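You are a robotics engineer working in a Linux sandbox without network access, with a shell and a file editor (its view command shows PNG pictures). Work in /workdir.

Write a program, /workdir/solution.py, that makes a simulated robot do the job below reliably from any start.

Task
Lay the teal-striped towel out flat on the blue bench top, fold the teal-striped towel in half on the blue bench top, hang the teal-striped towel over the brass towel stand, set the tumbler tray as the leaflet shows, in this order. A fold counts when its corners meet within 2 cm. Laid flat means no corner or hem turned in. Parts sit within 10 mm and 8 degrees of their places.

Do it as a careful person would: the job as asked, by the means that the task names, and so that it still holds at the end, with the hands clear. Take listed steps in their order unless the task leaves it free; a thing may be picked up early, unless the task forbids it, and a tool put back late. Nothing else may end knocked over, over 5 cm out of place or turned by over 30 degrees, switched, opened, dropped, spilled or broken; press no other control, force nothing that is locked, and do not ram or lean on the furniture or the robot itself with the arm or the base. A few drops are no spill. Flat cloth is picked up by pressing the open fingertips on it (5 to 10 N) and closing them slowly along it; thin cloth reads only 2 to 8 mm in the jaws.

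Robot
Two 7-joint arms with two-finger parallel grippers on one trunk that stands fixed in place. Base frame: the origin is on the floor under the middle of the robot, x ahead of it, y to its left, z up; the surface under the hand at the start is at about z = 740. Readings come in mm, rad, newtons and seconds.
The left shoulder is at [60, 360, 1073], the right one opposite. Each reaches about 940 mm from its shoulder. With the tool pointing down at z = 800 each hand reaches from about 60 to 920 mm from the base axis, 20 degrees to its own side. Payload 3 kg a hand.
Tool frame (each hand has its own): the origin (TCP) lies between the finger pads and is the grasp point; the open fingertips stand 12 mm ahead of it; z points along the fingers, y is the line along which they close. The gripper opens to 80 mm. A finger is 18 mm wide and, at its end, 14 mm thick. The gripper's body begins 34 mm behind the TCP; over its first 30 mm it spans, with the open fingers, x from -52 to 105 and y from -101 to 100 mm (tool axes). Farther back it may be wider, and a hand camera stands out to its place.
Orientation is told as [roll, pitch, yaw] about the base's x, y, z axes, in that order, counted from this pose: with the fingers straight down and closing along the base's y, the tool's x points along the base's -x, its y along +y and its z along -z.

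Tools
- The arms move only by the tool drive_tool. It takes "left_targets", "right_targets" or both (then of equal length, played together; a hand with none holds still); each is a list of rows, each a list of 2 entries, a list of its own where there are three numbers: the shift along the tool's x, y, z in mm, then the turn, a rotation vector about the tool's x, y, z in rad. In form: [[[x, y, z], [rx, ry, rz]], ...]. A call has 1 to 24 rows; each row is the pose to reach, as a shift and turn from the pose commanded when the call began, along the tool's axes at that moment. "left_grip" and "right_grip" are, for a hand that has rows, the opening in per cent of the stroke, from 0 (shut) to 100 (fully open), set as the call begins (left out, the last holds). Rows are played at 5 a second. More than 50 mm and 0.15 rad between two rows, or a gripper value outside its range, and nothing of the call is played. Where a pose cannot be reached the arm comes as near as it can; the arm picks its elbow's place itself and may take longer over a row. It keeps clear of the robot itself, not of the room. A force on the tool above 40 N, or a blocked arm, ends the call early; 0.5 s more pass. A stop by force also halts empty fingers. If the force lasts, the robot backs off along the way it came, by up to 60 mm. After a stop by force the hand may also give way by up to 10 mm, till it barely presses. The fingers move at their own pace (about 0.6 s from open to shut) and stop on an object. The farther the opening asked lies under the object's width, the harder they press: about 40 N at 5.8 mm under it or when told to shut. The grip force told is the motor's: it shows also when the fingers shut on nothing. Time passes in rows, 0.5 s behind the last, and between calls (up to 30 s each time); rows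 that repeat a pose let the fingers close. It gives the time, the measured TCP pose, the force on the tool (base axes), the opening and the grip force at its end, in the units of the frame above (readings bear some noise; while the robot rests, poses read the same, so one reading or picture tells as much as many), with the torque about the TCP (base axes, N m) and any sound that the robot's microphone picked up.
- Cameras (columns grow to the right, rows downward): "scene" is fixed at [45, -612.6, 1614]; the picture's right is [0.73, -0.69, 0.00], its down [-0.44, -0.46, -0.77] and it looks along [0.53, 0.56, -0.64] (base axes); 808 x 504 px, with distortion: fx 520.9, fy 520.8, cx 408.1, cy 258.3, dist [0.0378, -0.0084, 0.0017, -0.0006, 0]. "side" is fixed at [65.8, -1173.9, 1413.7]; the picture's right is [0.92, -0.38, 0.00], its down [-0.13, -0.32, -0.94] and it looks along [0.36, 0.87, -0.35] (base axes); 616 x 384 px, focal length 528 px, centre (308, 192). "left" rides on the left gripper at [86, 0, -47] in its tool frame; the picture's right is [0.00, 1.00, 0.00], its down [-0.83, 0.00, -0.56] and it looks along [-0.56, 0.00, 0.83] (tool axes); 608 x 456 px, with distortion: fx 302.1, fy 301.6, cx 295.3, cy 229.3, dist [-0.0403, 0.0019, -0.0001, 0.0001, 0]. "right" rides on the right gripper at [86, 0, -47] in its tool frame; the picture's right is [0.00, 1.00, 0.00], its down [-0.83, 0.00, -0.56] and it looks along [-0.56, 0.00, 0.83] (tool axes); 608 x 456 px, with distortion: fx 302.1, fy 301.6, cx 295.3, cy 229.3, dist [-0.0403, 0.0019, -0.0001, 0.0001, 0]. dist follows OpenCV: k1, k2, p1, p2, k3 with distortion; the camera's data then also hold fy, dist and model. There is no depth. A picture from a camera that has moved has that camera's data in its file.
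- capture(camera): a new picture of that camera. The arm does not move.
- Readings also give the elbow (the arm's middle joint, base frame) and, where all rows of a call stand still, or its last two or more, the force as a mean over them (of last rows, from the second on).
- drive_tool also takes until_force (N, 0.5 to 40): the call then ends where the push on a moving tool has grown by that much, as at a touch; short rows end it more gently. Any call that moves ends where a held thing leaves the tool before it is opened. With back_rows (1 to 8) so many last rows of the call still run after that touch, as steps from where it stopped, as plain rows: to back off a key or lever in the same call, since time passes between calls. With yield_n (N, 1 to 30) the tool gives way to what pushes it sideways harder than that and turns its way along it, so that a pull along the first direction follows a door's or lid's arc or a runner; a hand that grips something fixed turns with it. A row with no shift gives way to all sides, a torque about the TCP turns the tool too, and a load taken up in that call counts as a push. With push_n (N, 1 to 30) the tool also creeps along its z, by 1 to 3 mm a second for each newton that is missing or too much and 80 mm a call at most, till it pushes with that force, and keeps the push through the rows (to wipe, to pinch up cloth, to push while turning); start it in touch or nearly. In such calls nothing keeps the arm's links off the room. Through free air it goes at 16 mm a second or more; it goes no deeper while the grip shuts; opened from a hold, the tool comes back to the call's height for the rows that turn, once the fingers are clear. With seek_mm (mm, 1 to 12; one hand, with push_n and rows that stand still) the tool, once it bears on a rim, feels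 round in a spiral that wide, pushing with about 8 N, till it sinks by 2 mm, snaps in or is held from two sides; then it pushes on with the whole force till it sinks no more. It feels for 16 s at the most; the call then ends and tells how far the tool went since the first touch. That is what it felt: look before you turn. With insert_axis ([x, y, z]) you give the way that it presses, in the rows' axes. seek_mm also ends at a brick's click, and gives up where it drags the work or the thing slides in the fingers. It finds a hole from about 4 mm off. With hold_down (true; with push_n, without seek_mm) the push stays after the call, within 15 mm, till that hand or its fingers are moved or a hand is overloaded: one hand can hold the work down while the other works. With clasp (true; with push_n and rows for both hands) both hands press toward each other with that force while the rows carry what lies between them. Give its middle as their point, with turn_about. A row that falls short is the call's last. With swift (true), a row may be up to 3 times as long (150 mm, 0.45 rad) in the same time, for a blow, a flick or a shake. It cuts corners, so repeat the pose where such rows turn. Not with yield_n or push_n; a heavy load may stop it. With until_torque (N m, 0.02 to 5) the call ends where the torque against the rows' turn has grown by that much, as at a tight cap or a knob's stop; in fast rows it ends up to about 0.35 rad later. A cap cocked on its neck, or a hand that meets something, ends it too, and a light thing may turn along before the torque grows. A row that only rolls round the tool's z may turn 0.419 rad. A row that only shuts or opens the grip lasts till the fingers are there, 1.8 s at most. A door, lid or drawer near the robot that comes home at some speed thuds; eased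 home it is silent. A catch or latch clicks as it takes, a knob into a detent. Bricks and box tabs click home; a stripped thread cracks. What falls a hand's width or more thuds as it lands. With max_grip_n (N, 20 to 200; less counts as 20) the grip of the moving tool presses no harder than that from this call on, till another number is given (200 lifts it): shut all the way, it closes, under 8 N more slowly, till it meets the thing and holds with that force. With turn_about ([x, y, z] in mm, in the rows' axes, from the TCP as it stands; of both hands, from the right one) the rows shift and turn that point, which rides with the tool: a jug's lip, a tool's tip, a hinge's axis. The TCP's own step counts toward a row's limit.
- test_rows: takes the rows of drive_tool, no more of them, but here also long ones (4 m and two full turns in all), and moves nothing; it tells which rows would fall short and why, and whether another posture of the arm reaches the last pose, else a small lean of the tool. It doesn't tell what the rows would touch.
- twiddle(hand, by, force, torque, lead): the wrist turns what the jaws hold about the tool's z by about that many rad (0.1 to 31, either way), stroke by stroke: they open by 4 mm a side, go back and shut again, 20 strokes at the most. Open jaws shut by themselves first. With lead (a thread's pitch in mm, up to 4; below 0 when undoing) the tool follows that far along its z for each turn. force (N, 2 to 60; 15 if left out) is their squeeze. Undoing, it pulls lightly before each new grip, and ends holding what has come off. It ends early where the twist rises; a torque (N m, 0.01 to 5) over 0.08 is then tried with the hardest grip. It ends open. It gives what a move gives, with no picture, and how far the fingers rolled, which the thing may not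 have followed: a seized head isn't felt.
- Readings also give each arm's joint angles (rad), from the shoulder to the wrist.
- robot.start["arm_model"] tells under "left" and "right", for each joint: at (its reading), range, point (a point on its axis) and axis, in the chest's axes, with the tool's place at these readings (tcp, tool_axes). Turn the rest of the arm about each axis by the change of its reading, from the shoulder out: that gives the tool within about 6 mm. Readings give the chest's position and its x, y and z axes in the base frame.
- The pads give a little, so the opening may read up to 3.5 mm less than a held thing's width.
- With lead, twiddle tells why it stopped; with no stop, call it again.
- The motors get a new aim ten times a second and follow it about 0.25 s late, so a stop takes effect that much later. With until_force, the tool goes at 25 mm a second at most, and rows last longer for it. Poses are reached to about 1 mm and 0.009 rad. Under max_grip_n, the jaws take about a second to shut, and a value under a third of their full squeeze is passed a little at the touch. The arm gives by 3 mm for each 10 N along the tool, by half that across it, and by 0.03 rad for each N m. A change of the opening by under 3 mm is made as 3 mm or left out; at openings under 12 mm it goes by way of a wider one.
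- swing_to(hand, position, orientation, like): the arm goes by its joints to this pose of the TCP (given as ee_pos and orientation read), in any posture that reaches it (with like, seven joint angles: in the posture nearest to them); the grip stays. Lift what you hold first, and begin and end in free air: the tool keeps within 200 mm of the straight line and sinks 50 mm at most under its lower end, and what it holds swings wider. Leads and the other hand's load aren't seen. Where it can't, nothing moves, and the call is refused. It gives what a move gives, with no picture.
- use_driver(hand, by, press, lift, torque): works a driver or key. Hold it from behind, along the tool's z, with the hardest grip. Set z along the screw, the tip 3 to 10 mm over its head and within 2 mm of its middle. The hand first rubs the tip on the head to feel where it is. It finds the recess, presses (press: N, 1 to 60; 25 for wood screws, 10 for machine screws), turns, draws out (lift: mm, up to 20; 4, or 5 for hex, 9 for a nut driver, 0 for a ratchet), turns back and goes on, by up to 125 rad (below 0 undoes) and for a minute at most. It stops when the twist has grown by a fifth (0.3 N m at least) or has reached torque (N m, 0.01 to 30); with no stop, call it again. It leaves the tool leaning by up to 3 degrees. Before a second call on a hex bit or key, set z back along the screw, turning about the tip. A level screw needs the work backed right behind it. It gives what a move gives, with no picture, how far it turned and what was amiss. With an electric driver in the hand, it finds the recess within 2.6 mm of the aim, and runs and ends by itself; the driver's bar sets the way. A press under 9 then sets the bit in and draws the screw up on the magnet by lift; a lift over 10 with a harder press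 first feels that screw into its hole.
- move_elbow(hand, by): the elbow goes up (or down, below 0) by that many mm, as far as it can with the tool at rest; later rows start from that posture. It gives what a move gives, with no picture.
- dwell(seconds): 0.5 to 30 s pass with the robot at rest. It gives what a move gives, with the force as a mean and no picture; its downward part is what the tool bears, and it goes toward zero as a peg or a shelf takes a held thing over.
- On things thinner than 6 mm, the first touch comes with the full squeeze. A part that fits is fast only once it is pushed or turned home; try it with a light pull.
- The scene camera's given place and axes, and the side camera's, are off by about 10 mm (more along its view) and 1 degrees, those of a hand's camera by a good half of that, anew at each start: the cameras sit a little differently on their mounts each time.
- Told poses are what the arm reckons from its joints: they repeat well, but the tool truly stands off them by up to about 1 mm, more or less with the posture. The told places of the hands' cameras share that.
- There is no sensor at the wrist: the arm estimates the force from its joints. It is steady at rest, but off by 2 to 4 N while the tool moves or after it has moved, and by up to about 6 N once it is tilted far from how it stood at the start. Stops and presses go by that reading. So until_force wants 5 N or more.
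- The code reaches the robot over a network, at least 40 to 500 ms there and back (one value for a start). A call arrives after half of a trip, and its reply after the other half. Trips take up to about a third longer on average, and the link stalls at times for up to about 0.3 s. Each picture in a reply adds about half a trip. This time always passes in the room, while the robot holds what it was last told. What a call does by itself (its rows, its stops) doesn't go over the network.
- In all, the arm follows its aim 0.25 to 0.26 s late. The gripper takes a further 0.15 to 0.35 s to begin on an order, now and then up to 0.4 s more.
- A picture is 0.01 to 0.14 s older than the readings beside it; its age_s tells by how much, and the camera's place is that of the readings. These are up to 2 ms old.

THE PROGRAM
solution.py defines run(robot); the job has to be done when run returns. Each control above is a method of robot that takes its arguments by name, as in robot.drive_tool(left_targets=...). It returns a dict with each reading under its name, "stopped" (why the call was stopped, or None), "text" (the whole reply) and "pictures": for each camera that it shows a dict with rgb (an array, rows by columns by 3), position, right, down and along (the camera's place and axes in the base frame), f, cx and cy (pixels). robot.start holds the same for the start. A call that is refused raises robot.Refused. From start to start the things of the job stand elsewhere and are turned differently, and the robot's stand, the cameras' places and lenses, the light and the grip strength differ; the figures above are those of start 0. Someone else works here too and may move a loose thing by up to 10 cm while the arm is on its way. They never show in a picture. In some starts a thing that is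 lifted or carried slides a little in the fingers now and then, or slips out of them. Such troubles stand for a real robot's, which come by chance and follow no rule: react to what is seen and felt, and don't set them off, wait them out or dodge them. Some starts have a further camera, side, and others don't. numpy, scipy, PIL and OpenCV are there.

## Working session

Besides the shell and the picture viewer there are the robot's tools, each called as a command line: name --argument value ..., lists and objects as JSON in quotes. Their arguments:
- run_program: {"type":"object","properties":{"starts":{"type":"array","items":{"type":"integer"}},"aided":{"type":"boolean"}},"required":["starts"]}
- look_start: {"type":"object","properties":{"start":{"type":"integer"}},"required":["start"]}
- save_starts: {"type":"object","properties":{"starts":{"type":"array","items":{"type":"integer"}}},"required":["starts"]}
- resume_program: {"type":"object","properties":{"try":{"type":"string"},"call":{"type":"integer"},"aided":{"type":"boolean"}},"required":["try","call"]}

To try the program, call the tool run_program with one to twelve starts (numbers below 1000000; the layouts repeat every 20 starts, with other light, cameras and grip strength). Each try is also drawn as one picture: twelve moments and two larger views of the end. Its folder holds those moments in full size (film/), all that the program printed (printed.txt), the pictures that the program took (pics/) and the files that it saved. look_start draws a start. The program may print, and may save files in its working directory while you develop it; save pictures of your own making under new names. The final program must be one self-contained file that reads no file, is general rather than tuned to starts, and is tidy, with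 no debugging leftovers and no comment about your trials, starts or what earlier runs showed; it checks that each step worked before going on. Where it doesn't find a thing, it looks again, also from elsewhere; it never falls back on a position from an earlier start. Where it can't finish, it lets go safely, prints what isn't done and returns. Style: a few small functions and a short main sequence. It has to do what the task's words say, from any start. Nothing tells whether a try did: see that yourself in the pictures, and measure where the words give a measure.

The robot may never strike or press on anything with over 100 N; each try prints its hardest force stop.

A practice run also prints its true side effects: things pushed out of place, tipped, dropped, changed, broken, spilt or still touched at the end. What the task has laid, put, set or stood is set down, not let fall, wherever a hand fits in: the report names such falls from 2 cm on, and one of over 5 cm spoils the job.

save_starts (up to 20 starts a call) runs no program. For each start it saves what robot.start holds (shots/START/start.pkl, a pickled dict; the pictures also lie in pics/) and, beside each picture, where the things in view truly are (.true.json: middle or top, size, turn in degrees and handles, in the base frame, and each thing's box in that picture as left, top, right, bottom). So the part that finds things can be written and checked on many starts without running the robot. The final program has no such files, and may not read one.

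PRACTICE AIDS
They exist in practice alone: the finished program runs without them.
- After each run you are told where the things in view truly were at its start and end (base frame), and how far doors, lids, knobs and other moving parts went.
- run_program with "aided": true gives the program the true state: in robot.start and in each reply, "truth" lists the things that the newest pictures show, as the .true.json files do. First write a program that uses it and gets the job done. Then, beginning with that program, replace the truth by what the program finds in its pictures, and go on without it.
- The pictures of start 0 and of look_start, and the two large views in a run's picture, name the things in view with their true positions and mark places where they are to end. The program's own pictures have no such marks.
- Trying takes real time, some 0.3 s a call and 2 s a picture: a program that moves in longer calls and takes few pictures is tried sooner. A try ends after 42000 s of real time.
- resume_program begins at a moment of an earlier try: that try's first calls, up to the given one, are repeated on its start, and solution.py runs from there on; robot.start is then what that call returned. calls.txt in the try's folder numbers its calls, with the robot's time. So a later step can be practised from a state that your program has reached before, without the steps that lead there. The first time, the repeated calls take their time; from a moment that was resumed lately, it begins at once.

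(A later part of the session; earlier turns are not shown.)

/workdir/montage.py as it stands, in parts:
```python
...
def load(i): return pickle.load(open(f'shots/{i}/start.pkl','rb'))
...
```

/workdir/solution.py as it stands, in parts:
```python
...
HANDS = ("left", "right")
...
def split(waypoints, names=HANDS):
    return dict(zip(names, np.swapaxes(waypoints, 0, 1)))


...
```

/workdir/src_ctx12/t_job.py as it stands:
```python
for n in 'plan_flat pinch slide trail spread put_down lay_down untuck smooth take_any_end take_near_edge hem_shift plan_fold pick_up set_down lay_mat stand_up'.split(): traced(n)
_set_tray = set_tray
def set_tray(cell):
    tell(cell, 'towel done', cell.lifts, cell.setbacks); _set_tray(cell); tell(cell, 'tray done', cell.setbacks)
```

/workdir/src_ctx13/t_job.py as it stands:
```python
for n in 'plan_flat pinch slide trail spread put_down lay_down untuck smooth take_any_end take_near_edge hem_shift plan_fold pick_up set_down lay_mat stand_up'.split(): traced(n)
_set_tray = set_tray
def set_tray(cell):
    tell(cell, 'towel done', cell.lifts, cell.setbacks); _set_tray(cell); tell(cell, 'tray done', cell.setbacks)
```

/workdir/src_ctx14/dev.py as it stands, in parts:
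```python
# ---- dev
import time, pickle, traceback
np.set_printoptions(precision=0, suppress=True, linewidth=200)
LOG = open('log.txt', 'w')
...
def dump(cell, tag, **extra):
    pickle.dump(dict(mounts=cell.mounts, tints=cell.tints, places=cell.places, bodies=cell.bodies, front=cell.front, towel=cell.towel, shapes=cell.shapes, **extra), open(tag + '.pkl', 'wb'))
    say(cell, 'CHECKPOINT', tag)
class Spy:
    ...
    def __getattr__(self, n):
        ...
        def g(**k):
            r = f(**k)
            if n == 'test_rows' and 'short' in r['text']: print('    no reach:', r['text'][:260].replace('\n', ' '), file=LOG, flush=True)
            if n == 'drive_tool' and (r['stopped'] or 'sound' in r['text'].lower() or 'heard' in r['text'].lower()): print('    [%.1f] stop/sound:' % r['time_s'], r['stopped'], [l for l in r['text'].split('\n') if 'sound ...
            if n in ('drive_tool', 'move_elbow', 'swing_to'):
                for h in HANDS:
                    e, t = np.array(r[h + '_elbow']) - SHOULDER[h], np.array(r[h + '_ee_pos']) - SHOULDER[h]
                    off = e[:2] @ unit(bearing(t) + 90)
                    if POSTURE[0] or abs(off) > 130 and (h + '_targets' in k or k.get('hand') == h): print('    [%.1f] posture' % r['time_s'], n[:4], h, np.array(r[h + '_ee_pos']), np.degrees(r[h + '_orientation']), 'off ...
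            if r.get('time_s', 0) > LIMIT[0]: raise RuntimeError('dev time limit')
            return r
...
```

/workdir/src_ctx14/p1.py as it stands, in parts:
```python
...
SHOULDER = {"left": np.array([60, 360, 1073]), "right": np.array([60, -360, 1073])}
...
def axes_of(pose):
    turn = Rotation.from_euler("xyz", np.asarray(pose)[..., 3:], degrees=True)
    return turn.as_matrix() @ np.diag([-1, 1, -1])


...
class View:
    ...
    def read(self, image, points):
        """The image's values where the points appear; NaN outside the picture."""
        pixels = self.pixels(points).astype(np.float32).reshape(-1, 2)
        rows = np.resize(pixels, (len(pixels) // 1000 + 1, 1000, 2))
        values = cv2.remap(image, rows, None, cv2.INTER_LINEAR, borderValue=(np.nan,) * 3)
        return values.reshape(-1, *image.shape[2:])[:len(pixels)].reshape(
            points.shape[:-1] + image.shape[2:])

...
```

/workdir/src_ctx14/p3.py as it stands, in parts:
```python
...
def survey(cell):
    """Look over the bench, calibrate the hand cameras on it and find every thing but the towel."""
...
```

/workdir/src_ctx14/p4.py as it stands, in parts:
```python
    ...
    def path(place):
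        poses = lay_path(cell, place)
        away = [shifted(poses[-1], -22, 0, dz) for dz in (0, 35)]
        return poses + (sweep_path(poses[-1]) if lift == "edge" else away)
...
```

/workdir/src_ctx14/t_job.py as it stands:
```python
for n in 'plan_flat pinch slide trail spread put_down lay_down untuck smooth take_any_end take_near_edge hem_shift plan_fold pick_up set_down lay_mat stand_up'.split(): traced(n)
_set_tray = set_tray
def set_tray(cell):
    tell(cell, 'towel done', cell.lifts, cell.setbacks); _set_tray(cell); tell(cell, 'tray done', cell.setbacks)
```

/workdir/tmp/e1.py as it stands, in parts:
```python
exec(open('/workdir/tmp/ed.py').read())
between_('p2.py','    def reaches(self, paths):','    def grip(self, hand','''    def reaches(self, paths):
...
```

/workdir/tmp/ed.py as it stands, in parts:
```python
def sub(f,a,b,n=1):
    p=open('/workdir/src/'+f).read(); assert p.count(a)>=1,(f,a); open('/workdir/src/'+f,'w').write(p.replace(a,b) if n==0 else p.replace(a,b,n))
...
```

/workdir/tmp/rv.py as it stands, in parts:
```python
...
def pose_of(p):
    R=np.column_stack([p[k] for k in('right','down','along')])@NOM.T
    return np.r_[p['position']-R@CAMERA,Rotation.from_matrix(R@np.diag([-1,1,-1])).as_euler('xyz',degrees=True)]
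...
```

View /workdir/tmp/s.png

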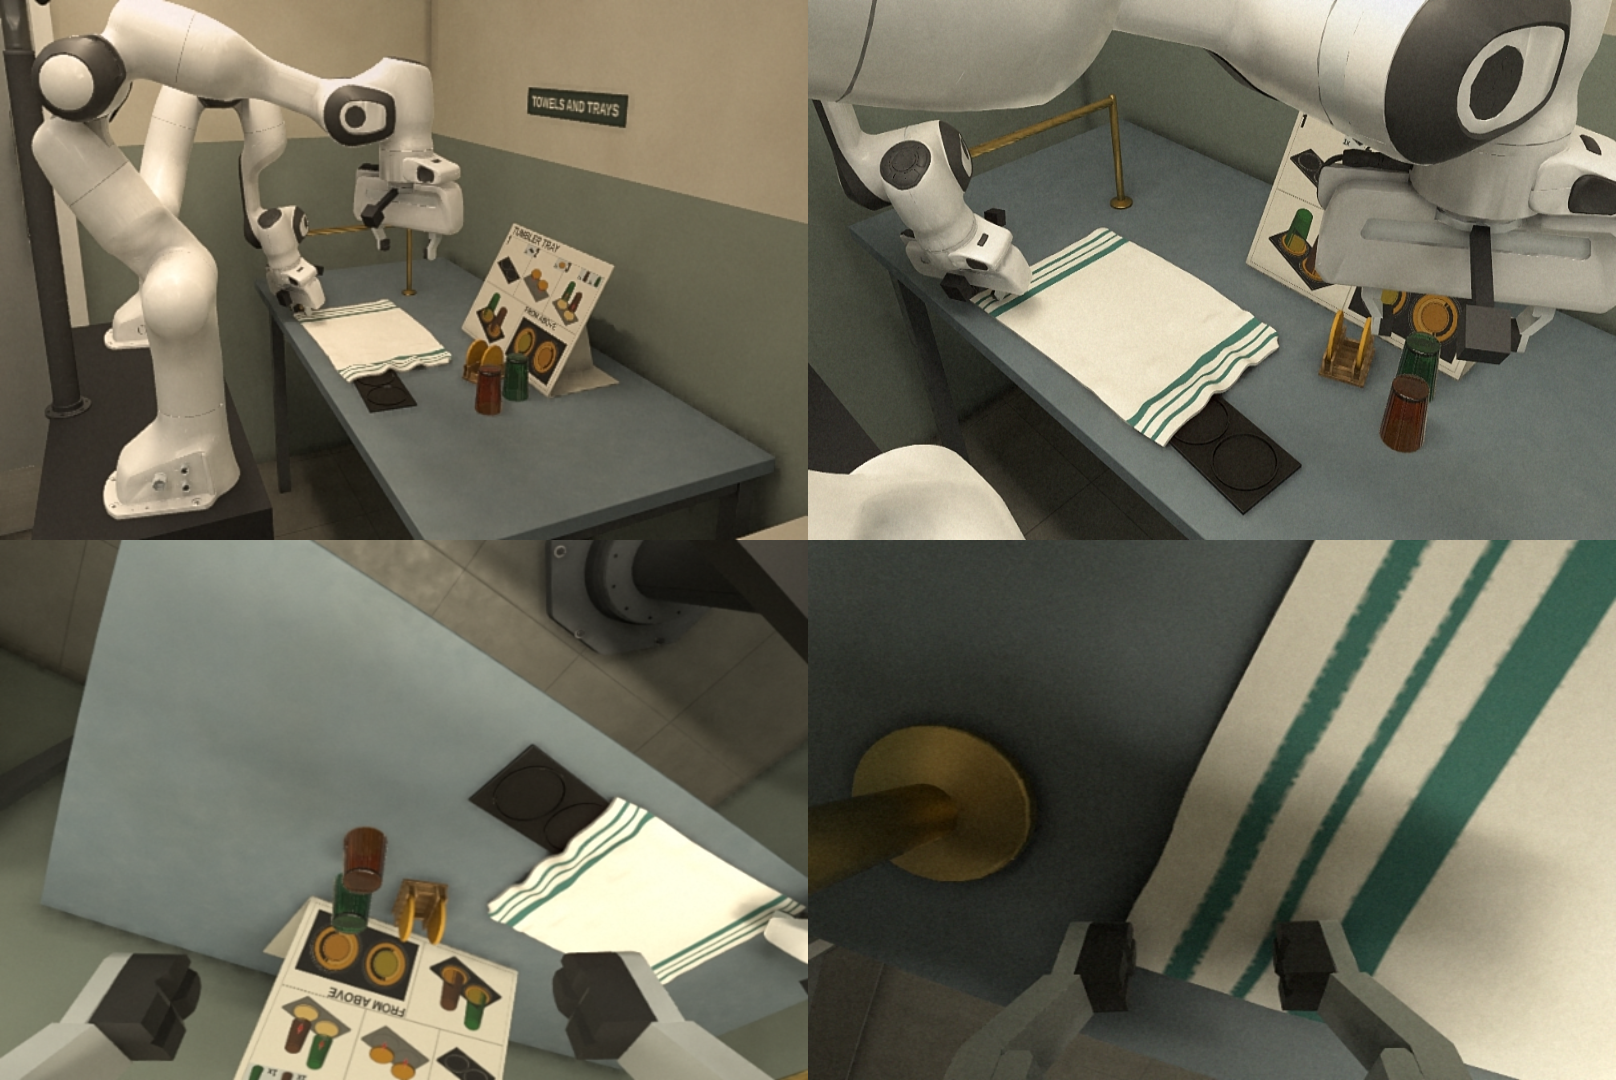

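```bash
cd /workdir && cat > tmp/sv.py <<'E'
# sv.py run... : rebuild survey.pkl from a run's first eight pictures
exec(open('/workdir/tmp/rv.py').read())
for run in sys.argv[1:]:
    run=os.path.basename(run.rstrip('/'))
    fs=[f for f in sorted(glob.glob(f'/workdir/runs/{run}/pics/*.png')) if not os.path.basename(f).startswith('000')][:8]
    ps=[pic(f) for f in fs]
    class R: start={}
    class C(Cell):
        i=-1
        def move(s,*a,**k): pass
        def picture(s,h): s.i+=1; return ps[s.i]
        def pose(s,h): return pose_of(ps[s.i])
    c=C(R); survey(c)
    pickle.dump(dict(mounts=c.mounts,tints=c.tints,places=c.places,bodies=c.bodies,front=c.front,towel=c.towel,shapes=c.shapes),open(f'/workdir/runs/{run}/survey.pkl','wb'))
    print(run,c.front,c.places['stand'])
E
python3 tmp/sv.py runs/107_*; ls shots | head -3; python3 - <<'E'
import pickle,pprint
d=pickle.load(open('/workdir/shots/1/start.pkl','rb'))
pprint.pprint(d['arm_model'],width=200)
print(d['text'])
E
```

```text
107_start1200 264 [508.4 408.7  -0.4]
107_start1201 366 [609.2 409.2  -0.2]
107_start1202 314 [559.3 359.3  -0.3]
107_start1203 464 [709.4 409.3   0. ]
107_start1204 316 [561.  458.5   0.6]
107_start1205 216 [454.2 258.3  -0.3]
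107_start1206 216 [459.  261.4  -0.6]
107_start1207 268 [507.2 360.4  -0.8]
107_start1208 216 [456.8 360.   -1. ]
107_start1209 216 [458.1 460.   -1.6]
107_start1210 216 [458.6 260.2  -0.5]
107_start1211 216 [462.4 458.8   1.7]
0
1
10
{'left': {'at': [0.17017, -0.29042, 0.15708, 1.98793, 0.04503, 1.44129, 0.31433],
          'axis': [[0.0, 0.0, -1.0], [0.1693, 0.9856, 0.0], [0.2822, -0.0485, -0.9581], [0.3149, 0.9481, 0.0448], [-0.9428, 0.3071, 0.1296], [0.3097, 0.9508, 0.0001], [0.0003, -0.0002, 1.0]],
          'point': [[60.0, 360.0, 0.0], [60.0, 360.0, 0.0], [-29.2, 375.3, 302.8], [45.6, 349.4, 326.1], [416.6, 224.6, 358.1], [416.6, 224.6, 358.1], [500.3, 197.4, 251.0]],
          'range': [[-2.86234, 2.86234], [-1.72788, 1.72788], [-2.86234, 2.86234], [0.10472, 3.03687], [-2.86234, 2.86234], [-0.57596, 3.12414], [-3.64774, 2.07694]],
          'slides': [False, False, False, False, False, False, False],
          'tcp': [500.2, 197.4, 151.0],
          'tool_axes': [[-1.0, 0.0005, 0.0003], [0.0005, 1.0, 0.0002], [-0.0003, 0.0002, -1.0]]},
 'right': {'at': [0.02077, -0.30194, 0.08343, 2.1286, 0.02496, 1.31371, 0.0946],
           'axis': [[0.0, 0.0, 1.0], [-0.0207, 0.9998, 0.0], [-0.2973, -0.0062, 0.9548], [-0.1002, 0.9947, -0.0248], [0.963, 0.0906, -0.2538], [-0.0939, 0.9956, -0.0006], [0.0006, -0.0006, -1.0]],
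           'point': [[60.0, -360.0, 0.0], [60.0, -360.0, 0.0], [-34.0, -361.9, 301.7], [44.4, -353.5, 326.2], [434.8, -314.6, 308.4], [434.8, -314.6, 308.4], [522.5, -306.4, 201.5]],
           'range': [[-2.86234, 2.86234], [-1.72788, 1.72788], [-2.86234, 2.86234], [0.10472, 3.03687], [-2.86234, 2.86234], [-0.57596, 3.12414], [-3.64774, 2.07694]],
           'slides': [False, False, False, False, False, False, False],
           'tcp': [522.5, -306.4, 101.5],
           'tool_axes': [[-1.0, 0.0005, -0.0006], [0.0005, 1.0, -0.0006], [0.0006, -0.0006, -1.0]]}}
time_s: 0.0
left_ee_pos: [500.3, 197.3, 1223.9]
left_orientation: [0.0, 0.0, 0.0]
left_contact_force: [0.0, 0.0, 0.0]
left_torque: [0.0, 0.0, 0.0]
left_width: 80.1
left_gripper_force: 0.0
left_joint angles: [0.169, -0.29, 0.157, 1.988, 0.045, 1.442, 0.314]
left_elbow: [46.0, 349.1, 1399.0]
right_ee_pos: [522.6, -306.4, 1174.4]
right_orientation: [0.0, 0.0, 0.0]
right_contact_force: [0.0, 0.0, 0.0]
right_torque: [0.0, 0.0, 0.0]
right_width: 80.1
right_gripper_force: 0.1
right_joint angles: [0.021, -0.302, 0.084, 2.129, 0.024, 1.314, 0.094]
right_elbow: [44.0, -353.0, 1399.0]
chest position: [0.1, 0.0, 1072.9]
chest axes: [[1.0, -0.0002, 0.0], [0.0002, 1.0, 0.0], [0.0, 0.0, 1.0]]
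```

```bash
cd /workdir && for r in 049_start211 049_start216 060_start409 081_start708 096_start1009 104_start1034; do echo "== $r"; grep -B3 -A3 "stop/sound.*was blocked" runs/$r/log.txt | cut -c1-220 | head -16; done
```

```text
== 049_start211
[121.7] pinch right  L [289.  43. 800. -30.   0.  -6.] 3.7 R [516.  19. 757.  -1.  10. 156.] 3.4 cpu 0.2
    no reach: left hand would fall short: row 11 (row 11: the arm would meet the robot's body; short by 50.0 mm and 0.0 rad; another posture of the arm reaches the last pose)
[121.7] plan_fold [320. 185.   0.] L [289.  43. 800. -30.   0.  -6.] 3.7 R [516.  19. 757.  -1.  10. 156.] 3.4 cpu 0.3
    [124.9] stop/sound: stopped in row 5 (left hand): the arm was blocked (arm near the robot's body); the commanded pose is now the measured one []
[124.9] SETBACK stopped in row 5 (left hand): the arm was blocked (arm near the robot's body); the commanded pose is now the measured on fold_step>fold_over>lay_lower_half>carry>move
[124.9] Traceback (most recent call last):
  File "solution.py", line 1507, in persist
--
    locate teal [340. 274.   0.] 60 -> [358.  263.   -2.1] 0.98
    locate teal [340.  16.   0.] 60 -> [362.6   8.6  -0.5] 0.98
[269.0] lower [320. 145.   0.] [340. 135.   1.] [0. 3.] 254.0
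    [276.2] stop/sound: stopped in row 1 (left hand): the arm was blocked (arm near the robot's body); the commanded pose is now the measured one []
[276.2] SETBACK stopped in row 1 (left hand): the arm was blocked (arm near the robot's body); the commanded pose is now the measured on fold_step>fold_over>release>move
[276.2] Traceback (most recent call last):
  File "solution.py", line 1507, in persist
== 049_start216
    locate teal [316. 204.   0.] 60 -> [328.  197.6  -1.2] 0.98
    locate teal [316. -54.   0.] 60 -> [325.  -59.   -1.7] 0.99
[155.3] lower [296.  75.   0.] [307.  70.  -1.] [3. 3.] 257.0
    [162.8] stop/sound: stopped in row 1 (left hand): the arm was blocked (arm near the robot's body); the commanded pose is now the measured one []
[162.8] SETBACK stopped in row 1 (left hand): the arm was blocked (arm near the robot's body); the commanded pose is now the measured on fold_step>fold_over>release>move
[162.8] Traceback (most recent call last):
  File "solution.py", line 1507, in persist
== 060_start409
    locate striped [380.  40.  90.] 150 -> [345.9  54.5 131. ] 0.95
    locate striped [346.  55. 131.] 30 -> [340.4  56.  122.8] 0.97
[753.5] pinch right  L [379. 307. 839.   0.  -0. -90.] 4.4 R [341.  57. 757.  -0.  -1. 123.] 7.6 cpu 0.1
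    [760.4] stop/sound: stopped in row 1 (left hand): the arm was blocked (arm near the robot's body); the commanded pose is now the measured one []
[760.4] SETBACK stopped in row 1 (left hand): the arm was blocked (arm near the robot's body); the commanded pose is now the measured on flat_step>take_diagonal>put_down>release>move
[760.4] Traceback (most recent call last):
  File "solution.py", line 1541, in persist
== 081_start708
    locate striped [ 328. -177.   45.] 30 -> [ 327.7 -179.    47.5] 0.99
[256.3] pinch right  L [ 538.  174.  756.    0.    0. -119.] 4.6 R [ 327. -179.  758.    0.   -0.   48.] 7.1 cpu 0.3
[270.1] spread  L [313. 259. 772.   0.  27. -90.] 4.4 R [ 315. -177.  773.   -1.    3.   90.] 6.4 cpu 0.0
    [276.7] stop/sound: stopped in row 2 (left hand): the arm was blocked (arm near the robot's body); the commanded pose is now the measured one []
[276.7] SETBACK stopped in row 2 (left hand): the arm was blocked (arm near the robot's body); the commanded pose is now the measured on flat_step>lay_anew>sweep_off>move
[276.7] Traceback (most recent call last):
  File "solution.py", line 1625, in persist
--
<run_path>.Setback: stopped in row 2 (left hand): the arm was blocked (arm near the robot's body); the commanded pose is now the measured one

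[280.8] lay_down  L [272. 254. 782.   0.  27. -90.] 43.5 R [ 272. -170.  781.   -0.    4.   90.] 43.7 cpu 0.0
    [283.5] stop/sound: stopped in row 1 (left hand): the arm was blocked (arm near the robot's body); the commanded pose is now the measured one []
    [291.2] posture driv right [ 420. -450. 1120.] [ 0. -0. 33.] off -172 [0.6, -0.8, -0.7, 2.5, -0.5, 1.4, -0.4]
    [295.6] posture driv left [ 324.   40. 1126.] [0. 2. 0.] off -131 [0.0, -0.6, 0.7, 2.3, 0.4, 1.3, 0.5]
    locate teal [ 416.  141. -102.] 240 -> [255.  253.5 -88.5] 0.84
== 096_start1009
[181.4] plan_flat edge [436. 170.   0.] L [ 383.  151. 1137.   -0.   16.    0.] 0.0 R [ 422. -449. 1120.    0.   -0.   33.] 79.5 cpu 0.1
    locate striped [412. 376. 216.] 30 -> [420.5 364.8 233. ] 0.86
    locate striped [420. 365. 233.] 30 -> [413.5 365.4 233.1] 0.90
    [192.4] stop/sound: stopped in row 9 (left hand): the arm was blocked; the commanded pose is now the measured one []
[192.4] SETBACK stopped in row 9 (left hand): the arm was blocked; the commanded pose is now the measured one flat_step>lay_anew>pinch_loose>pinch>close_on>touch_down>move
[192.4] Traceback (most recent call last):
  File "solution.py", line 1637, in persist
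== 104_start1034
    locate teal [204. 194. 314.] 120 -> [0. 0. 0.] 0.00
[411.5] plan_flat edge [546.  81.   0.] L [ 550.   80. 1136.    0.   16.    0.] 0.0 R [ 421. -449. 1120.    0.    0.   32.] 80.0 cpu 0.0
    locate striped [458. 352. 329.] 30 -> [463.7 344.1 317.1] 0.97
    [422.6] stop/sound: stopped in row 11 (left hand): the arm was blocked; the commanded pose is now the measured one []
[422.6] SETBACK stopped in row 11 (left hand): the arm was blocked; the commanded pose is now the measured one flat_step>lay_anew>pinch_loose>pinch>close_on>touch_down>move
[422.6] Traceback (most recent call last):
  File "solution.py", line 1654, in persist
```

```bash
cd /workdir && python3 - <<'E'
exec(open('/workdir/tmp/ed.py').read())
sub('dev.py',"""            if n in ('drive_tool', 'move_elbow', 'swing_to'):
""","""            if n in ('drive_tool', 'move_elbow', 'swing_to', 'dwell'):
                where = '>'.join(f.name for f in traceback.extract_stack() if f.filename.endswith('solution.py') and f.name not in ('g', 'run', 'persist', 'towel_steps', 'set_tray', 'move'))
                odd = [l for l in r['text'].split('\\n') if not l.startswith(('time_s', 'left_', 'right_', 'chest', 'stops so far', 'stopped in', 'left joints allow', 'right joints allow')) and l.strip()]
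                print(json.dumps(dict(t=r['time_s'], n=n, where=where, odd=odd, **{h: [np.array(r[h + p]).tolist() for p in ('_joint angles', '_ee_pos', '_orientation', '_elbow')] for h in HANDS})), file=JOINTS, flush=True)
                if odd: print('    [%.1f] ODD' % r['time_s'], where, odd, file=LOG, flush=True)
                if any('lean' in l for l in odd): print('[%.1f] LEANT' % r['time_s'], where, odd)
            if n in ('drive_tool', 'move_elbow', 'swing_to'):
""")
sub('dev.py',"import time, pickle, traceback\n","import time, pickle, traceback, json\nJOINTS = open('joints.txt', 'w')\n")
E
./make.sh src/dev.py src/t_job.py
```

```text
1841 solution.py
```

run_program --starts '[1212,1213,1214,1215,1216,1217,1218,1219,1223,1225,1229,1231]'

```text
start 1212: the program ran to its end; ended at 443 s after 275 calls; force stops 0; side effects: none; picture: runs/109_start1212/film.png
truly, at the start (base frame, mm): 
truly, at the end (base frame, mm): teal-striped towel middle [563.0, 460.0, 913.0], its own corners [[711.0, 483.0, 872.0], [421.0, 479.0, 871.0], [419.0, 474.0, 850.0], [714.0, 474.0, 858.0]], 13% lying open; blue bench top top [665.0, 70.0, 740.0], turned -90.0 degrees; tumbler tray middle [406.0, -258.0, 744.0], turned -95.0 degrees; round mat middle [405.0, -308.0, 750.0], turned 115.0 degrees; tooth glass middle [410.0, -211.0, 795.0], turned -112.0 degrees; round mat middle [411.0, -213.0, 749.0], turned 115.0 degrees; tooth glass middle [402.0, -302.0, 796.0], turned -124.0 degrees
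[279.3] towel done ['corners'] 0
[430.0] tray done 0
The job is done.

start 1213: the program ran to its end; ended at 411 s after 259 calls; force stops 0; side effects: none; picture: runs/109_start1213/film.png
truly, at the start (base frame, mm): 
truly, at the end (base frame, mm): teal-striped towel middle [614.0, 411.0, 913.0], its own corners [[758.0, 432.0, 856.0], [464.0, 428.0, 868.0], [467.0, 424.0, 849.0], [756.0, 426.0, 847.0]], 13% lying open; blue bench top top [715.0, 20.0, 740.0], turned -90.0 degrees; tumbler tray middle [467.0, -296.0, 744.0], turned -125.0 degrees; round mat middle [442.0, -335.0, 749.0], turned 116.0 degrees; tooth glass middle [498.0, -254.0, 795.0], turned -90.0 degrees; round mat middle [496.0, -257.0, 749.0], turned 115.0 degrees; tooth glass middle [448.0, -333.0, 795.0], turned -67.0 degrees
[257.8] towel done ['corners'] 0
[398.1] tray done 0
The job is done.

start 1214: the program ran to its end; ended at 354 s after 246 calls; force stops 0; side effects: none; picture: runs/109_start1214/film.png
truly, at the start (base frame, mm): 
truly, at the end (base frame, mm): teal-striped towel middle [610.0, 410.0, 913.0], its own corners [[757.0, 433.0, 865.0], [467.0, 428.0, 867.0], [465.0, 424.0, 853.0], [759.0, 421.0, 854.0]], 13% lying open; blue bench top top [715.0, 20.0, 740.0], turned -90.0 degrees; tumbler tray middle [455.0, -320.0, 744.0], turned 102.0 degrees; round mat middle [464.0, -367.0, 749.0], turned 115.0 degrees; tooth glass middle [445.0, -273.0, 795.0], turned -80.0 degrees; round mat middle [445.0, -274.0, 749.0], turned 117.0 degrees; tooth glass middle [464.0, -363.0, 795.0], turned -83.0 degrees
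[216.6] towel done ['corners'] 0
[348.3] tray done 0
The job is done.

start 1215: the program ran to its end; ended at 431 s after 291 calls; force stops 0; side effects: none; picture: runs/109_start1215/film.png
truly, at the start (base frame, mm): 
truly, at the end (base frame, mm): teal-striped towel middle [559.0, 361.0, 913.0], its own corners [[704.0, 384.0, 864.0], [415.0, 376.0, 866.0], [412.0, 372.0, 849.0], [707.0, 381.0, 857.0]], 14% lying open; blue bench top top [665.0, -30.0, 740.0], turned -90.0 degrees; tumbler tray middle [424.0, -278.0, 744.0], turned -78.0 degrees; round mat middle [435.0, -326.0, 749.0], turned 117.0 degrees; tooth glass middle [415.0, -233.0, 795.0], turned -115.0 degrees; round mat middle [415.0, -235.0, 749.0], turned 116.0 degrees; tooth glass middle [435.0, -323.0, 795.0], turned -68.0 degrees; coaster rack middle [625.0, -315.0, 757.0], turned -97.0 degrees
[ 35.7] SETBACK stopped in row 4 (left hand): the held thing left the tool; the commanded pose is now the measured one flat_step>lay_anew>take_near_edge>move
[274.7] towel done ['corners'] 1
[425.1] tray done 1
The job is done.

start 1216: the program ran to its end; ended at 358 s after 263 calls; force stops 0; side effects: none; picture: runs/109_start1216/film.png
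truly, at the start (base frame, mm): 
truly, at the end (base frame, mm): teal-striped towel middle [508.0, 411.0, 913.0], its own corners [[657.0, 435.0, 865.0], [368.0, 428.0, 863.0], [362.0, 424.0, 847.0], [656.0, 429.0, 855.0]], 13% lying open; blue bench top top [615.0, 20.0, 740.0], turned -90.0 degrees; tumbler tray middle [382.0, -366.0, 744.0], turned -107.0 degrees; round mat middle [369.0, -414.0, 749.0], turned 116.0 degrees; tooth glass middle [397.0, -321.0, 795.0], turned -61.0 degrees; round mat middle [396.0, -324.0, 749.0], turned 116.0 degrees; tooth glass middle [370.0, -410.0, 795.0], turned -97.0 degrees
[220.8] towel done ['corners'] 0
[354.4] tray done 0
The job is done.

start 1217: the program ran to its end; ended at 377 s after 270 calls; force stops 0; side effects: none; picture: runs/109_start1217/film.png
truly, at the start (base frame, mm): 
truly, at the end (base frame, mm): teal-striped towel middle [558.0, 461.0, 913.0], its own corners [[700.0, 484.0, 860.0], [409.0, 478.0, 871.0], [413.0, 475.0, 850.0], [705.0, 478.0, 850.0]], 14% lying open; blue bench top top [665.0, 70.0, 740.0], turned -90.0 degrees; tumbler tray middle [428.0, -151.0, 744.0], turned -110.0 degrees; round mat middle [411.0, -194.0, 749.0], turned -55.0 degrees; tooth glass middle [446.0, -107.0, 795.0], turned -64.0 degrees; round mat middle [443.0, -106.0, 749.0], turned -54.0 degrees; tooth glass middle [414.0, -194.0, 795.0], turned -92.0 degrees
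[205.6] towel done ['corners'] 0
[274.8] SETBACK the fingers missed the green glass_step>pick_up
[370.4] tray done 1
The job is done.

start 1218: the program ran to its end; ended at 441 s after 273 calls; force stops 0; side effects: none; picture: runs/109_start1218/film.png
truly, at the start (base frame, mm): 
truly, at the end (base frame, mm): teal-striped towel middle [515.0, 411.0, 912.0], its own corners [[658.0, 434.0, 857.0], [370.0, 426.0, 860.0], [370.0, 422.0, 844.0], [664.0, 427.0, 848.0]], 13% lying open; blue bench top top [615.0, 20.0, 740.0], turned -90.0 degrees; tumbler tray middle [386.0, -281.0, 744.0], turned -102.0 degrees; round mat middle [375.0, -329.0, 749.0], turned 114.0 degrees; tooth glass middle [397.0, -235.0, 795.0], turned -53.0 degrees; round mat middle [395.0, -235.0, 749.0], turned -57.0 degrees; tooth glass middle [379.0, -326.0, 795.0], turned -77.0 degrees
[255.8] towel done ['corners'] 0
[434.8] tray done 0
The job is done.

start 1219: the program ran to its end; ended at 701 s after 487 calls; force stops 0; side effects: none; picture: runs/109_start1219/film.png
truly, at the start (base frame, mm): 
truly, at the end (base frame, mm): teal-striped towel middle [462.0, 311.0, 913.0], its own corners [[607.0, 331.0, 867.0], [323.0, 331.0, 862.0], [317.0, 326.0, 847.0], [608.0, 322.0, 855.0]], 13% lying open; blue bench top top [565.0, -80.0, 740.0], turned -90.0 degrees; tumbler tray middle [343.0, -443.0, 744.0], turned -85.0 degrees; round mat middle [346.0, -491.0, 749.0], turned 115.0 degrees; tooth glass middle [340.0, -394.0, 795.0], turned -97.0 degrees; round mat middle [338.0, -398.0, 749.0], turned 99.0 degrees; tooth glass middle [346.0, -488.0, 795.0], turned -64.0 degrees; coaster rack middle [486.0, -308.0, 757.0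], turned -91.0 degrees
[ 55.7] SETBACK stopped in row 20 (right hand): the held thing left the tool; the commanded pose is now the measured one flat_step>lay_anew>spread>carry>move
[133.2] SETBACK the fingers did not catch the towel flat_step>lay_anew>take_diagonal>take_lowest_corner>pinch_loose>pinch
[542.6] towel done ['corners', 'diagonal', 'diagonal', 'edge', 'edge'] 2
[696.6] tray done 2
The job is done.

start 1223: the program ran to its end; ended at 433 s after 317 calls; force stops 0; side effects: none; picture: runs/109_start1223/film.png
truly, at the start (base frame, mm): teal-striped towel middle [614.0, 87.0, 760.0], its own corners [[484.0, 23.0, 743.0], [598.0, 62.0, 743.0], [721.0, 75.0, 762.0], [536.0, 245.0, 744.0]], 33% lying open; blue bench top top [815.0, 20.0, 740.0], turned -90.0 degrees; tumbler tray middle [548.0, -314.0, 744.0], turned 85.0 degrees; round mat middle [838.0, -199.0, 784.0], turned -18.0 degrees; tooth glass middle [678.0, -289.0, 783.0], turned -87.0 degrees; round mat middle [824.0, -241.0, 784.0], turned -18.0 degrees; tooth glass middle [719.0, -385.0, 783.0], turned -122.0 degrees
truly, at the end (base frame, mm): teal-striped towel middle [697.0, 410.0, 913.0], its own corners [[842.0, 434.0, 861.0], [549.0, 429.0, 875.0], [550.0, 425.0, 855.0], [841.0, 432.0, 852.0]], 13% lying open; blue bench top top [815.0, 20.0, 740.0], turned -90.0 degrees; tumbler tray middle [548.0, -314.0, 744.0], turned 85.0 degrees; round mat middle [546.0, -359.0, 749.0], turned 116.0 degrees; tooth glass middle [554.0, -265.0, 795.0], turned -146.0 degrees; round mat middle [553.0, -264.0, 749.0], turned -147.0 degrees; tooth glass middle [546.0, -360.0, 795.0], turned -124.0 degrees
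[230.7] towel done ['corners'] 0
[325.1] SETBACK the fingers missed the green glass_step>pick_up
[426.1] tray done 1
The job is done.

start 1225: the program ran to its end; ended at 455 s after 261 calls; force stops 0; side effects: none; picture: runs/109_start1225/film.png
truly, at the start (base frame, mm): 
truly, at the end (base frame, mm): teal-striped towel middle [465.0, 261.0, 912.0], its own corners [[610.0, 282.0, 853.0], [318.0, 278.0, 864.0], [317.0, 275.0, 850.0], [610.0, 275.0, 845.0]], 13% lying open; blue bench top top [565.0, -130.0, 740.0], turned -90.0 degrees; tumbler tray middle [319.0, -377.0, 744.0], turned -95.0 degrees; round mat middle [316.0, -426.0, 749.0], turned 131.0 degrees; tooth glass middle [325.0, -330.0, 795.0], turned -65.0 degrees; round mat middle [324.0, -332.0, 749.0], turned 101.0 degrees; tooth glass middle [317.0, -425.0, 795.0], turned -175.0 degrees; coaster rack middle [451.0, -353.0, 757.0], turned -59.0 degrees
[263.4] towel done ['corners'] 0
[443.4] tray done 0
The job is done.

start 1229: the program ran to its end; ended at 393 s after 265 calls; force stops 0; side effects: none; picture: runs/109_start1229/film.png
truly, at the start (base frame, mm): 
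truly, at the end (base frame, mm): teal-striped towel middle [457.0, 461.0, 913.0], its own corners [[601.0, 481.0, 859.0], [311.0, 481.0, 867.0], [313.0, 475.0, 847.0], [603.0, 469.0, 852.0]], 13% lying open; blue bench top top [565.0, 70.0, 740.0], turned -90.0 degrees; tumbler tray middle [301.0, -295.0, 744.0], turned -96.0 degrees; round mat middle [299.0, -343.0, 749.0], turned 116.0 degrees; tooth glass middle [309.0, -246.0, 795.0], turned -70.0 degrees; round mat middle [305.0, -247.0, 749.0], turned -55.0 degrees; tooth glass middle [298.0, -343.0, 795.0], turned -74.0 degrees
[235.3] towel done ['corners'] 0
[388.8] tray done 0
The job is done.

start 1231: the program ran to its end; ended at 396 s after 281 calls; force stops 0; side effects: none; picture: runs/109_start1231/film.png
truly, at the start (base frame, mm): 
truly, at the end (base frame, mm): teal-striped towel middle [457.0, 461.0, 913.0], its own corners [[603.0, 483.0, 866.0], [314.0, 481.0, 865.0], [311.0, 475.0, 849.0], [604.0, 471.0, 854.0]], 14% lying open; blue bench top top [565.0, 70.0, 740.0], turned -90.0 degrees; tumbler tray middle [305.0, -231.0, 744.0], turned 88.0 degrees; round mat middle [303.0, -279.0, 749.0], turned 116.0 degrees; tooth glass middle [310.0, -181.0, 795.0], turned -86.0 degrees; round mat middle [308.0, -185.0, 749.0], turned 117.0 degrees; tooth glass middle [304.0, -275.0, 795.0], turned -75.0 degrees
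[ 67.6] SETBACK stopped in row 18 (right hand): the held thing left the tool; the commanded pose is now the measured one flat_step>lay_anew>spread>carry>move
[246.8] towel done ['corners'] 1
[389.9] tray done 1
The job is done.
```

```bash
cd /workdir && cat runs/109_*/joints.txt | python3 -c "
import sys,json,re,collections
c=collections.Counter()
for l in sys.stdin:
    for o in json.loads(l)['odd']: c[re.sub(r'-?[\d.]+','N',o)[:150]]+=1
for k,v in c.most_common(): print(v,k)
"
cat > tmp/arm.py <<'E'
exec(open('/workdir/tmp/rv.py').read())
AM=pickle.load(open('/workdir/shots/1/start.pkl','rb'))['arm_model']
def fk(h,q):
    m=AM[h]; P=np.array(m['point']+[m['tcp']]); A=np.array(m['axis'])
    for i in range(7):
        R=Rotation.from_rotvec(A[i]/np.linalg.norm(A[i])*(q[i]-m['at'][i])).as_matrix()
        P[i+1:]=(P[i+1:]-P[i])@R.T+P[i]; A[i+1:]=A[i+1:]@R.T
    return P+[0,0,1073],A
def rows(pattern='109_*'):
    for f in sorted(glob.glob(f'/workdir/runs/{pattern}/joints.txt')):
        run=f.split('/')[-2]; last={}
        for l in open(f):
            d=json.loads(l)
            for h in HANDS:
                q,p,o,e=d[h]
                if h in last and np.abs(np.subtract(q,last[h])).max()<0.01: continue
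                last[h]=q
                yield run,d['t'],d['where'],h,q,np.r_[p,np.degrees(o)]
def old(h,pose):
    axes=axes_of(pose); flange=pose[:3]-207*axes[:,2]
    inward=np.cross(axes[:,2],np.cross(SHOULDER[h]-flange,axes[:,2]))
    return flange+88*inward/np.linalg.norm(inward)
def nrm(v): return v/np.linalg.norm(v)
def new(h,pose,n=3):
    z=axes_of(pose)[:,2]; flange=pose[:3]-207*z; aim=SHOULDER[h]
    for _ in range(n+1):
        wrist=flange+88*nrm(np.cross(z,np.cross(aim-flange,z)))
        d=SHOULDER[h]-wrist; L=np.linalg.norm(d); d=d/L
        a=np.arccos(np.clip((L*L+393**2-327**2)/(2*L*393),-1,1))+np.radians(12.1)
        up=nrm(np.cross(d,np.cross([0,0,1],d)))
        aim=wrist+384*(np.cos(a)*d+np.sin(a)*up)
    return wrist,aim
E
cat > tmp/arm1.py <<'E'
exec(open('/workdir/tmp/arm.py').read())
q=[-0.044, 0.344, 0.012, 2.585, -2.208, 0.18, -0.531]; pose=np.r_[424.5, 330.7, 764.4,np.degrees([-0.002, 0.349, -2.69])]
P,A=fk('left',q); print(P,np.round(A,2).tolist()); print(old('left',pose),[new('left',pose,n) for n in (1,2,3,6,12)])
out=[]
for run,t,w,h,q,pose in rows():
    P,A=fk(h,q)
    out.append((np.linalg.norm(old(h,pose)-P[4]),np.linalg.norm(new(h,pose)[0]-P[4]),np.linalg.norm(new(h,pose,8)[0]-P[4]),np.linalg.norm(P[7]-pose[:3]),run,t,w,h,np.round(q,1).tolist(),pose))
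a=np.array([o[:4] for o in out]); print(len(a)); print(np.percentile(a,[50,90,99,100],axis=0))
for o in sorted(out,key=lambda o:-o[1])[:25]: print(np.round(o[:3]),*o[4:])
E
python3 tmp/arm1.py
```

```text
5 left hand out of reach, approached as far as the arm can: row N
2 left hand out of reach, approached as far as the arm can: row N (row N: joint N at its end (N is at the shoulder); short by N mm and N rad)
1 left hand out of reach, approached as far as the arm can: row N (row N: the arm would meet the robot's body; short by N mm and N rad)
[[  60.   360.  1073. ]
 [  60.   360.  1073. ]
 [ 166.5  364.7 1370.5]
 [ 244.1  367.1 1342.7]
 [ 405.8  371.   984.8]
 [ 405.8  371.   984.8]
 [ 393.9  315.8  858.2]
 [ 424.7  330.8  764.2]] [[0.0, 0.0, -1.0], [-0.04, 1.0, 0.0], [-0.34, -0.01, -0.94], [-0.03, 1.0, -0.0], [-0.21, -0.0, 0.98], [0.8, -0.57, 0.17], [-0.31, -0.15, 0.94]]
[280.9 328.9 937.5] [(array([423.9, 353.6, 988.2]), array([ 328.6,  355.3, 1360.2])), (array([410.8, 366.7, 986. ]), array([ 325.7,  365.1, 1360.4])), (array([407.1, 369.6, 985.3]), array([ 324.9,  367.3, 1360.4])), (array([406. , 370.4, 985. ]), array([ 324.7,  367.9, 1360.3])), (array([406. , 370.4, 985. ]), array([ 324.7,  368. , 1360.3]))]
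1976
[[ 17.2  10.7  10.8   0.6]
 [ 46.   39.3  39.6   1. ]
 [ 71.1  76.1  85.8   1.3]
 [156.5 163.8 163.4   1.7]]
[ 62. 164. 163.] 109_start1229 119.3 fold_step left [0.8, 0.3, -0.2, 2.9, -0.8, -0.4, 1.6] [281.3  81.9 797.1 -17.9   0.3  11.3]
[ 64. 148. 148.] 109_start1231 134.9 fold_step left [0.0, 0.3, 0.5, 2.8, -0.9, -0.2, 1.3] [288.1  74.5 797.1 -17.9   0.   -7.3]
[ 42. 123. 123.] 109_start1212 159.0 fold_step left [-0.0, 0.4, 0.6, 2.7, -0.6, -0.1, 1.1] [337.4  37.4 796.9 -18.   -0.2  -4.4]
[ 31. 119. 119.] 109_start1216 118.8 fold_step left [0.3, 0.4, 0.5, 2.7, -0.4, -0.1, 1.2] [326.7  -4.  797.4 -17.7  -0.1   3.4]
[ 33. 112. 112.] 109_start1218 135.8 fold_step left [0.2, 0.5, 0.5, 2.6, -0.5, -0.0, 1.2] [348.9 -17.5 796.2 -18.   -0.2   1.2]
[ 46. 108. 109.] 109_start1219 443.2 fold_step>pinch>go left [0.5, 0.5, 0.4, 2.4, -0.7, 0.0, 1.5] [ 297.1 -115.1  796.4  -17.7   -0.1   -0.5]
[ 46. 107. 107.] 109_start1219 438.1 fold_step left [0.5, 0.5, 0.5, 2.4, -0.7, 0.0, 1.5] [ 297.1 -114.9  795.7  -17.3    0.1   -0.5]
[ 33. 100. 100.] 109_start1218 315.6 mat_step>lay_mat>set_down right [-1.0, -0.9, 2.0, 2.8, 0.5, 0.4, 0.0] [ 390.3 -227.1  803.1  -43.1   -0.2   30.1]
[ 33. 100. 100.] 109_start1218 318.9 mat_step>lay_mat>grip right [-1.0, -0.9, 2.0, 2.8, 0.5, 0.4, 0.0] [ 390.8 -227.4  804.8  -43.1    0.3   30.1]
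[33. 98. 98.] 109_start1218 313.1 mat_step>lay_mat>set_down right [-0.9, -0.9, 2.0, 2.8, 0.5, 0.4, -0.0] [ 390.9 -226.7  820.2  -43.1   -0.2   30.1]
[31. 95. 95.] 109_start1218 320.7 mat_step>lay_mat right [-0.9, -0.9, 2.0, 2.8, 0.5, 0.5, 0.0] [ 381.7 -212.7  821.8  -43.     0.3   30.1]
[31. 94. 94.] 109_start1218 311.7 mat_step>lay_mat>set_down>go right [-0.8, -0.9, 1.9, 2.8, 0.5, 0.5, -0.0] [ 390.2 -227.8  845.   -43.1   -0.2   30.2]
[13. 90. 90.] 109_start1217 104.9 fold_step left [0.1, 0.5, 0.6, 2.6, -0.2, -0.0, 0.7] [357.6   0.7 796.5 -18.1   0.1  -6.3]
[24. 87. 88.] 109_start1225 141.5 fold_step left [0.7, 0.5, 0.3, 2.4, -0.3, 0.0, 1.4] [ 279.4 -145.7  795.6  -18.2   -0.3    0.3]
[22. 86. 86.] 109_start1217 225.8 mat_step>lay_mat>set_down right [-1.0, -0.9, 2.0, 2.6, 0.4, 0.5, 0.2] [ 406.7 -184.8  798.8  -43.1    0.    29.7]
[27. 85. 85.] 109_start1218 321.9 mat_step>lay_mat right [-0.7, -0.9, 1.7, 2.8, 0.4, 0.6, -0.0] [ 382.3 -213.   882.4  -42.9    0.3   30.1]
[21. 83. 84.] 109_start1217 223.3 mat_step>lay_mat>set_down right [-1.0, -0.9, 2.0, 2.7, 0.3, 0.5, 0.1] [ 406.6 -185.3  820.   -43.1    0.    29.7]
[21. 82. 82.] 109_start1217 230.5 mat_step>lay_mat right [-1.0, -0.9, 2.0, 2.6, 0.3, 0.5, 0.2] [ 398.8 -170.6  818.   -43.1    0.1   30. ]
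[20. 80. 80.] 109_start1217 222.3 mat_step>lay_mat>set_down>go right [-0.9, -0.9, 1.9, 2.7, 0.3, 0.5, 0.1] [ 406.4 -184.6  845.4  -42.9    0.    30.3]
[76. 80. 99.] 109_start1216 152.4 fold_step>fold_over>release left [-0.1, 0.2, 0.4, 2.9, -1.2, 0.1, -0.1] [305.3 207.5 774.4  -0.2   0.  -90.6]
[75. 75. 75.] 109_start1231 156.2 fold_step>fold_over>lay_lower_half>carry left [-1.6, 1.3, 2.7, 2.4, -0.5, 2.0, -0.4] [ 274.8  290.8 1234.8   -0.2    0.   -89.8]
[17. 74. 74.] 109_start1217 231.5 mat_step>lay_mat right [-0.8, -0.9, 1.7, 2.7, 0.3, 0.6, 0.1] [ 398.2 -170.1  878.7  -42.9    0.    30.1]
[69. 72. 78.] 109_start1216 150.8 fold_step>fold_over>carry left [-0.2, 0.3, 0.4, 2.9, -1.1, 0.1, -0.3] [327.  207.  774.1  -0.3   0.  -90.6]
[35. 72. 72.] 109_start1225 238.4 hang_step>carry right [0.0, 0.6, 1.2, 2.3, 0.5, -0.2, 0.5] [331.7 194.8 952.9  45.    0.1  -0.5]
[61. 69. 69.] 109_start1225 443.4 glass_step>hover_over>go right [2.2, 1.1, -1.9, 2.9, 0.9, 1.3, -1.1] [ 325.7 -333.4  920.7    0.1   16.9   29.9]
```

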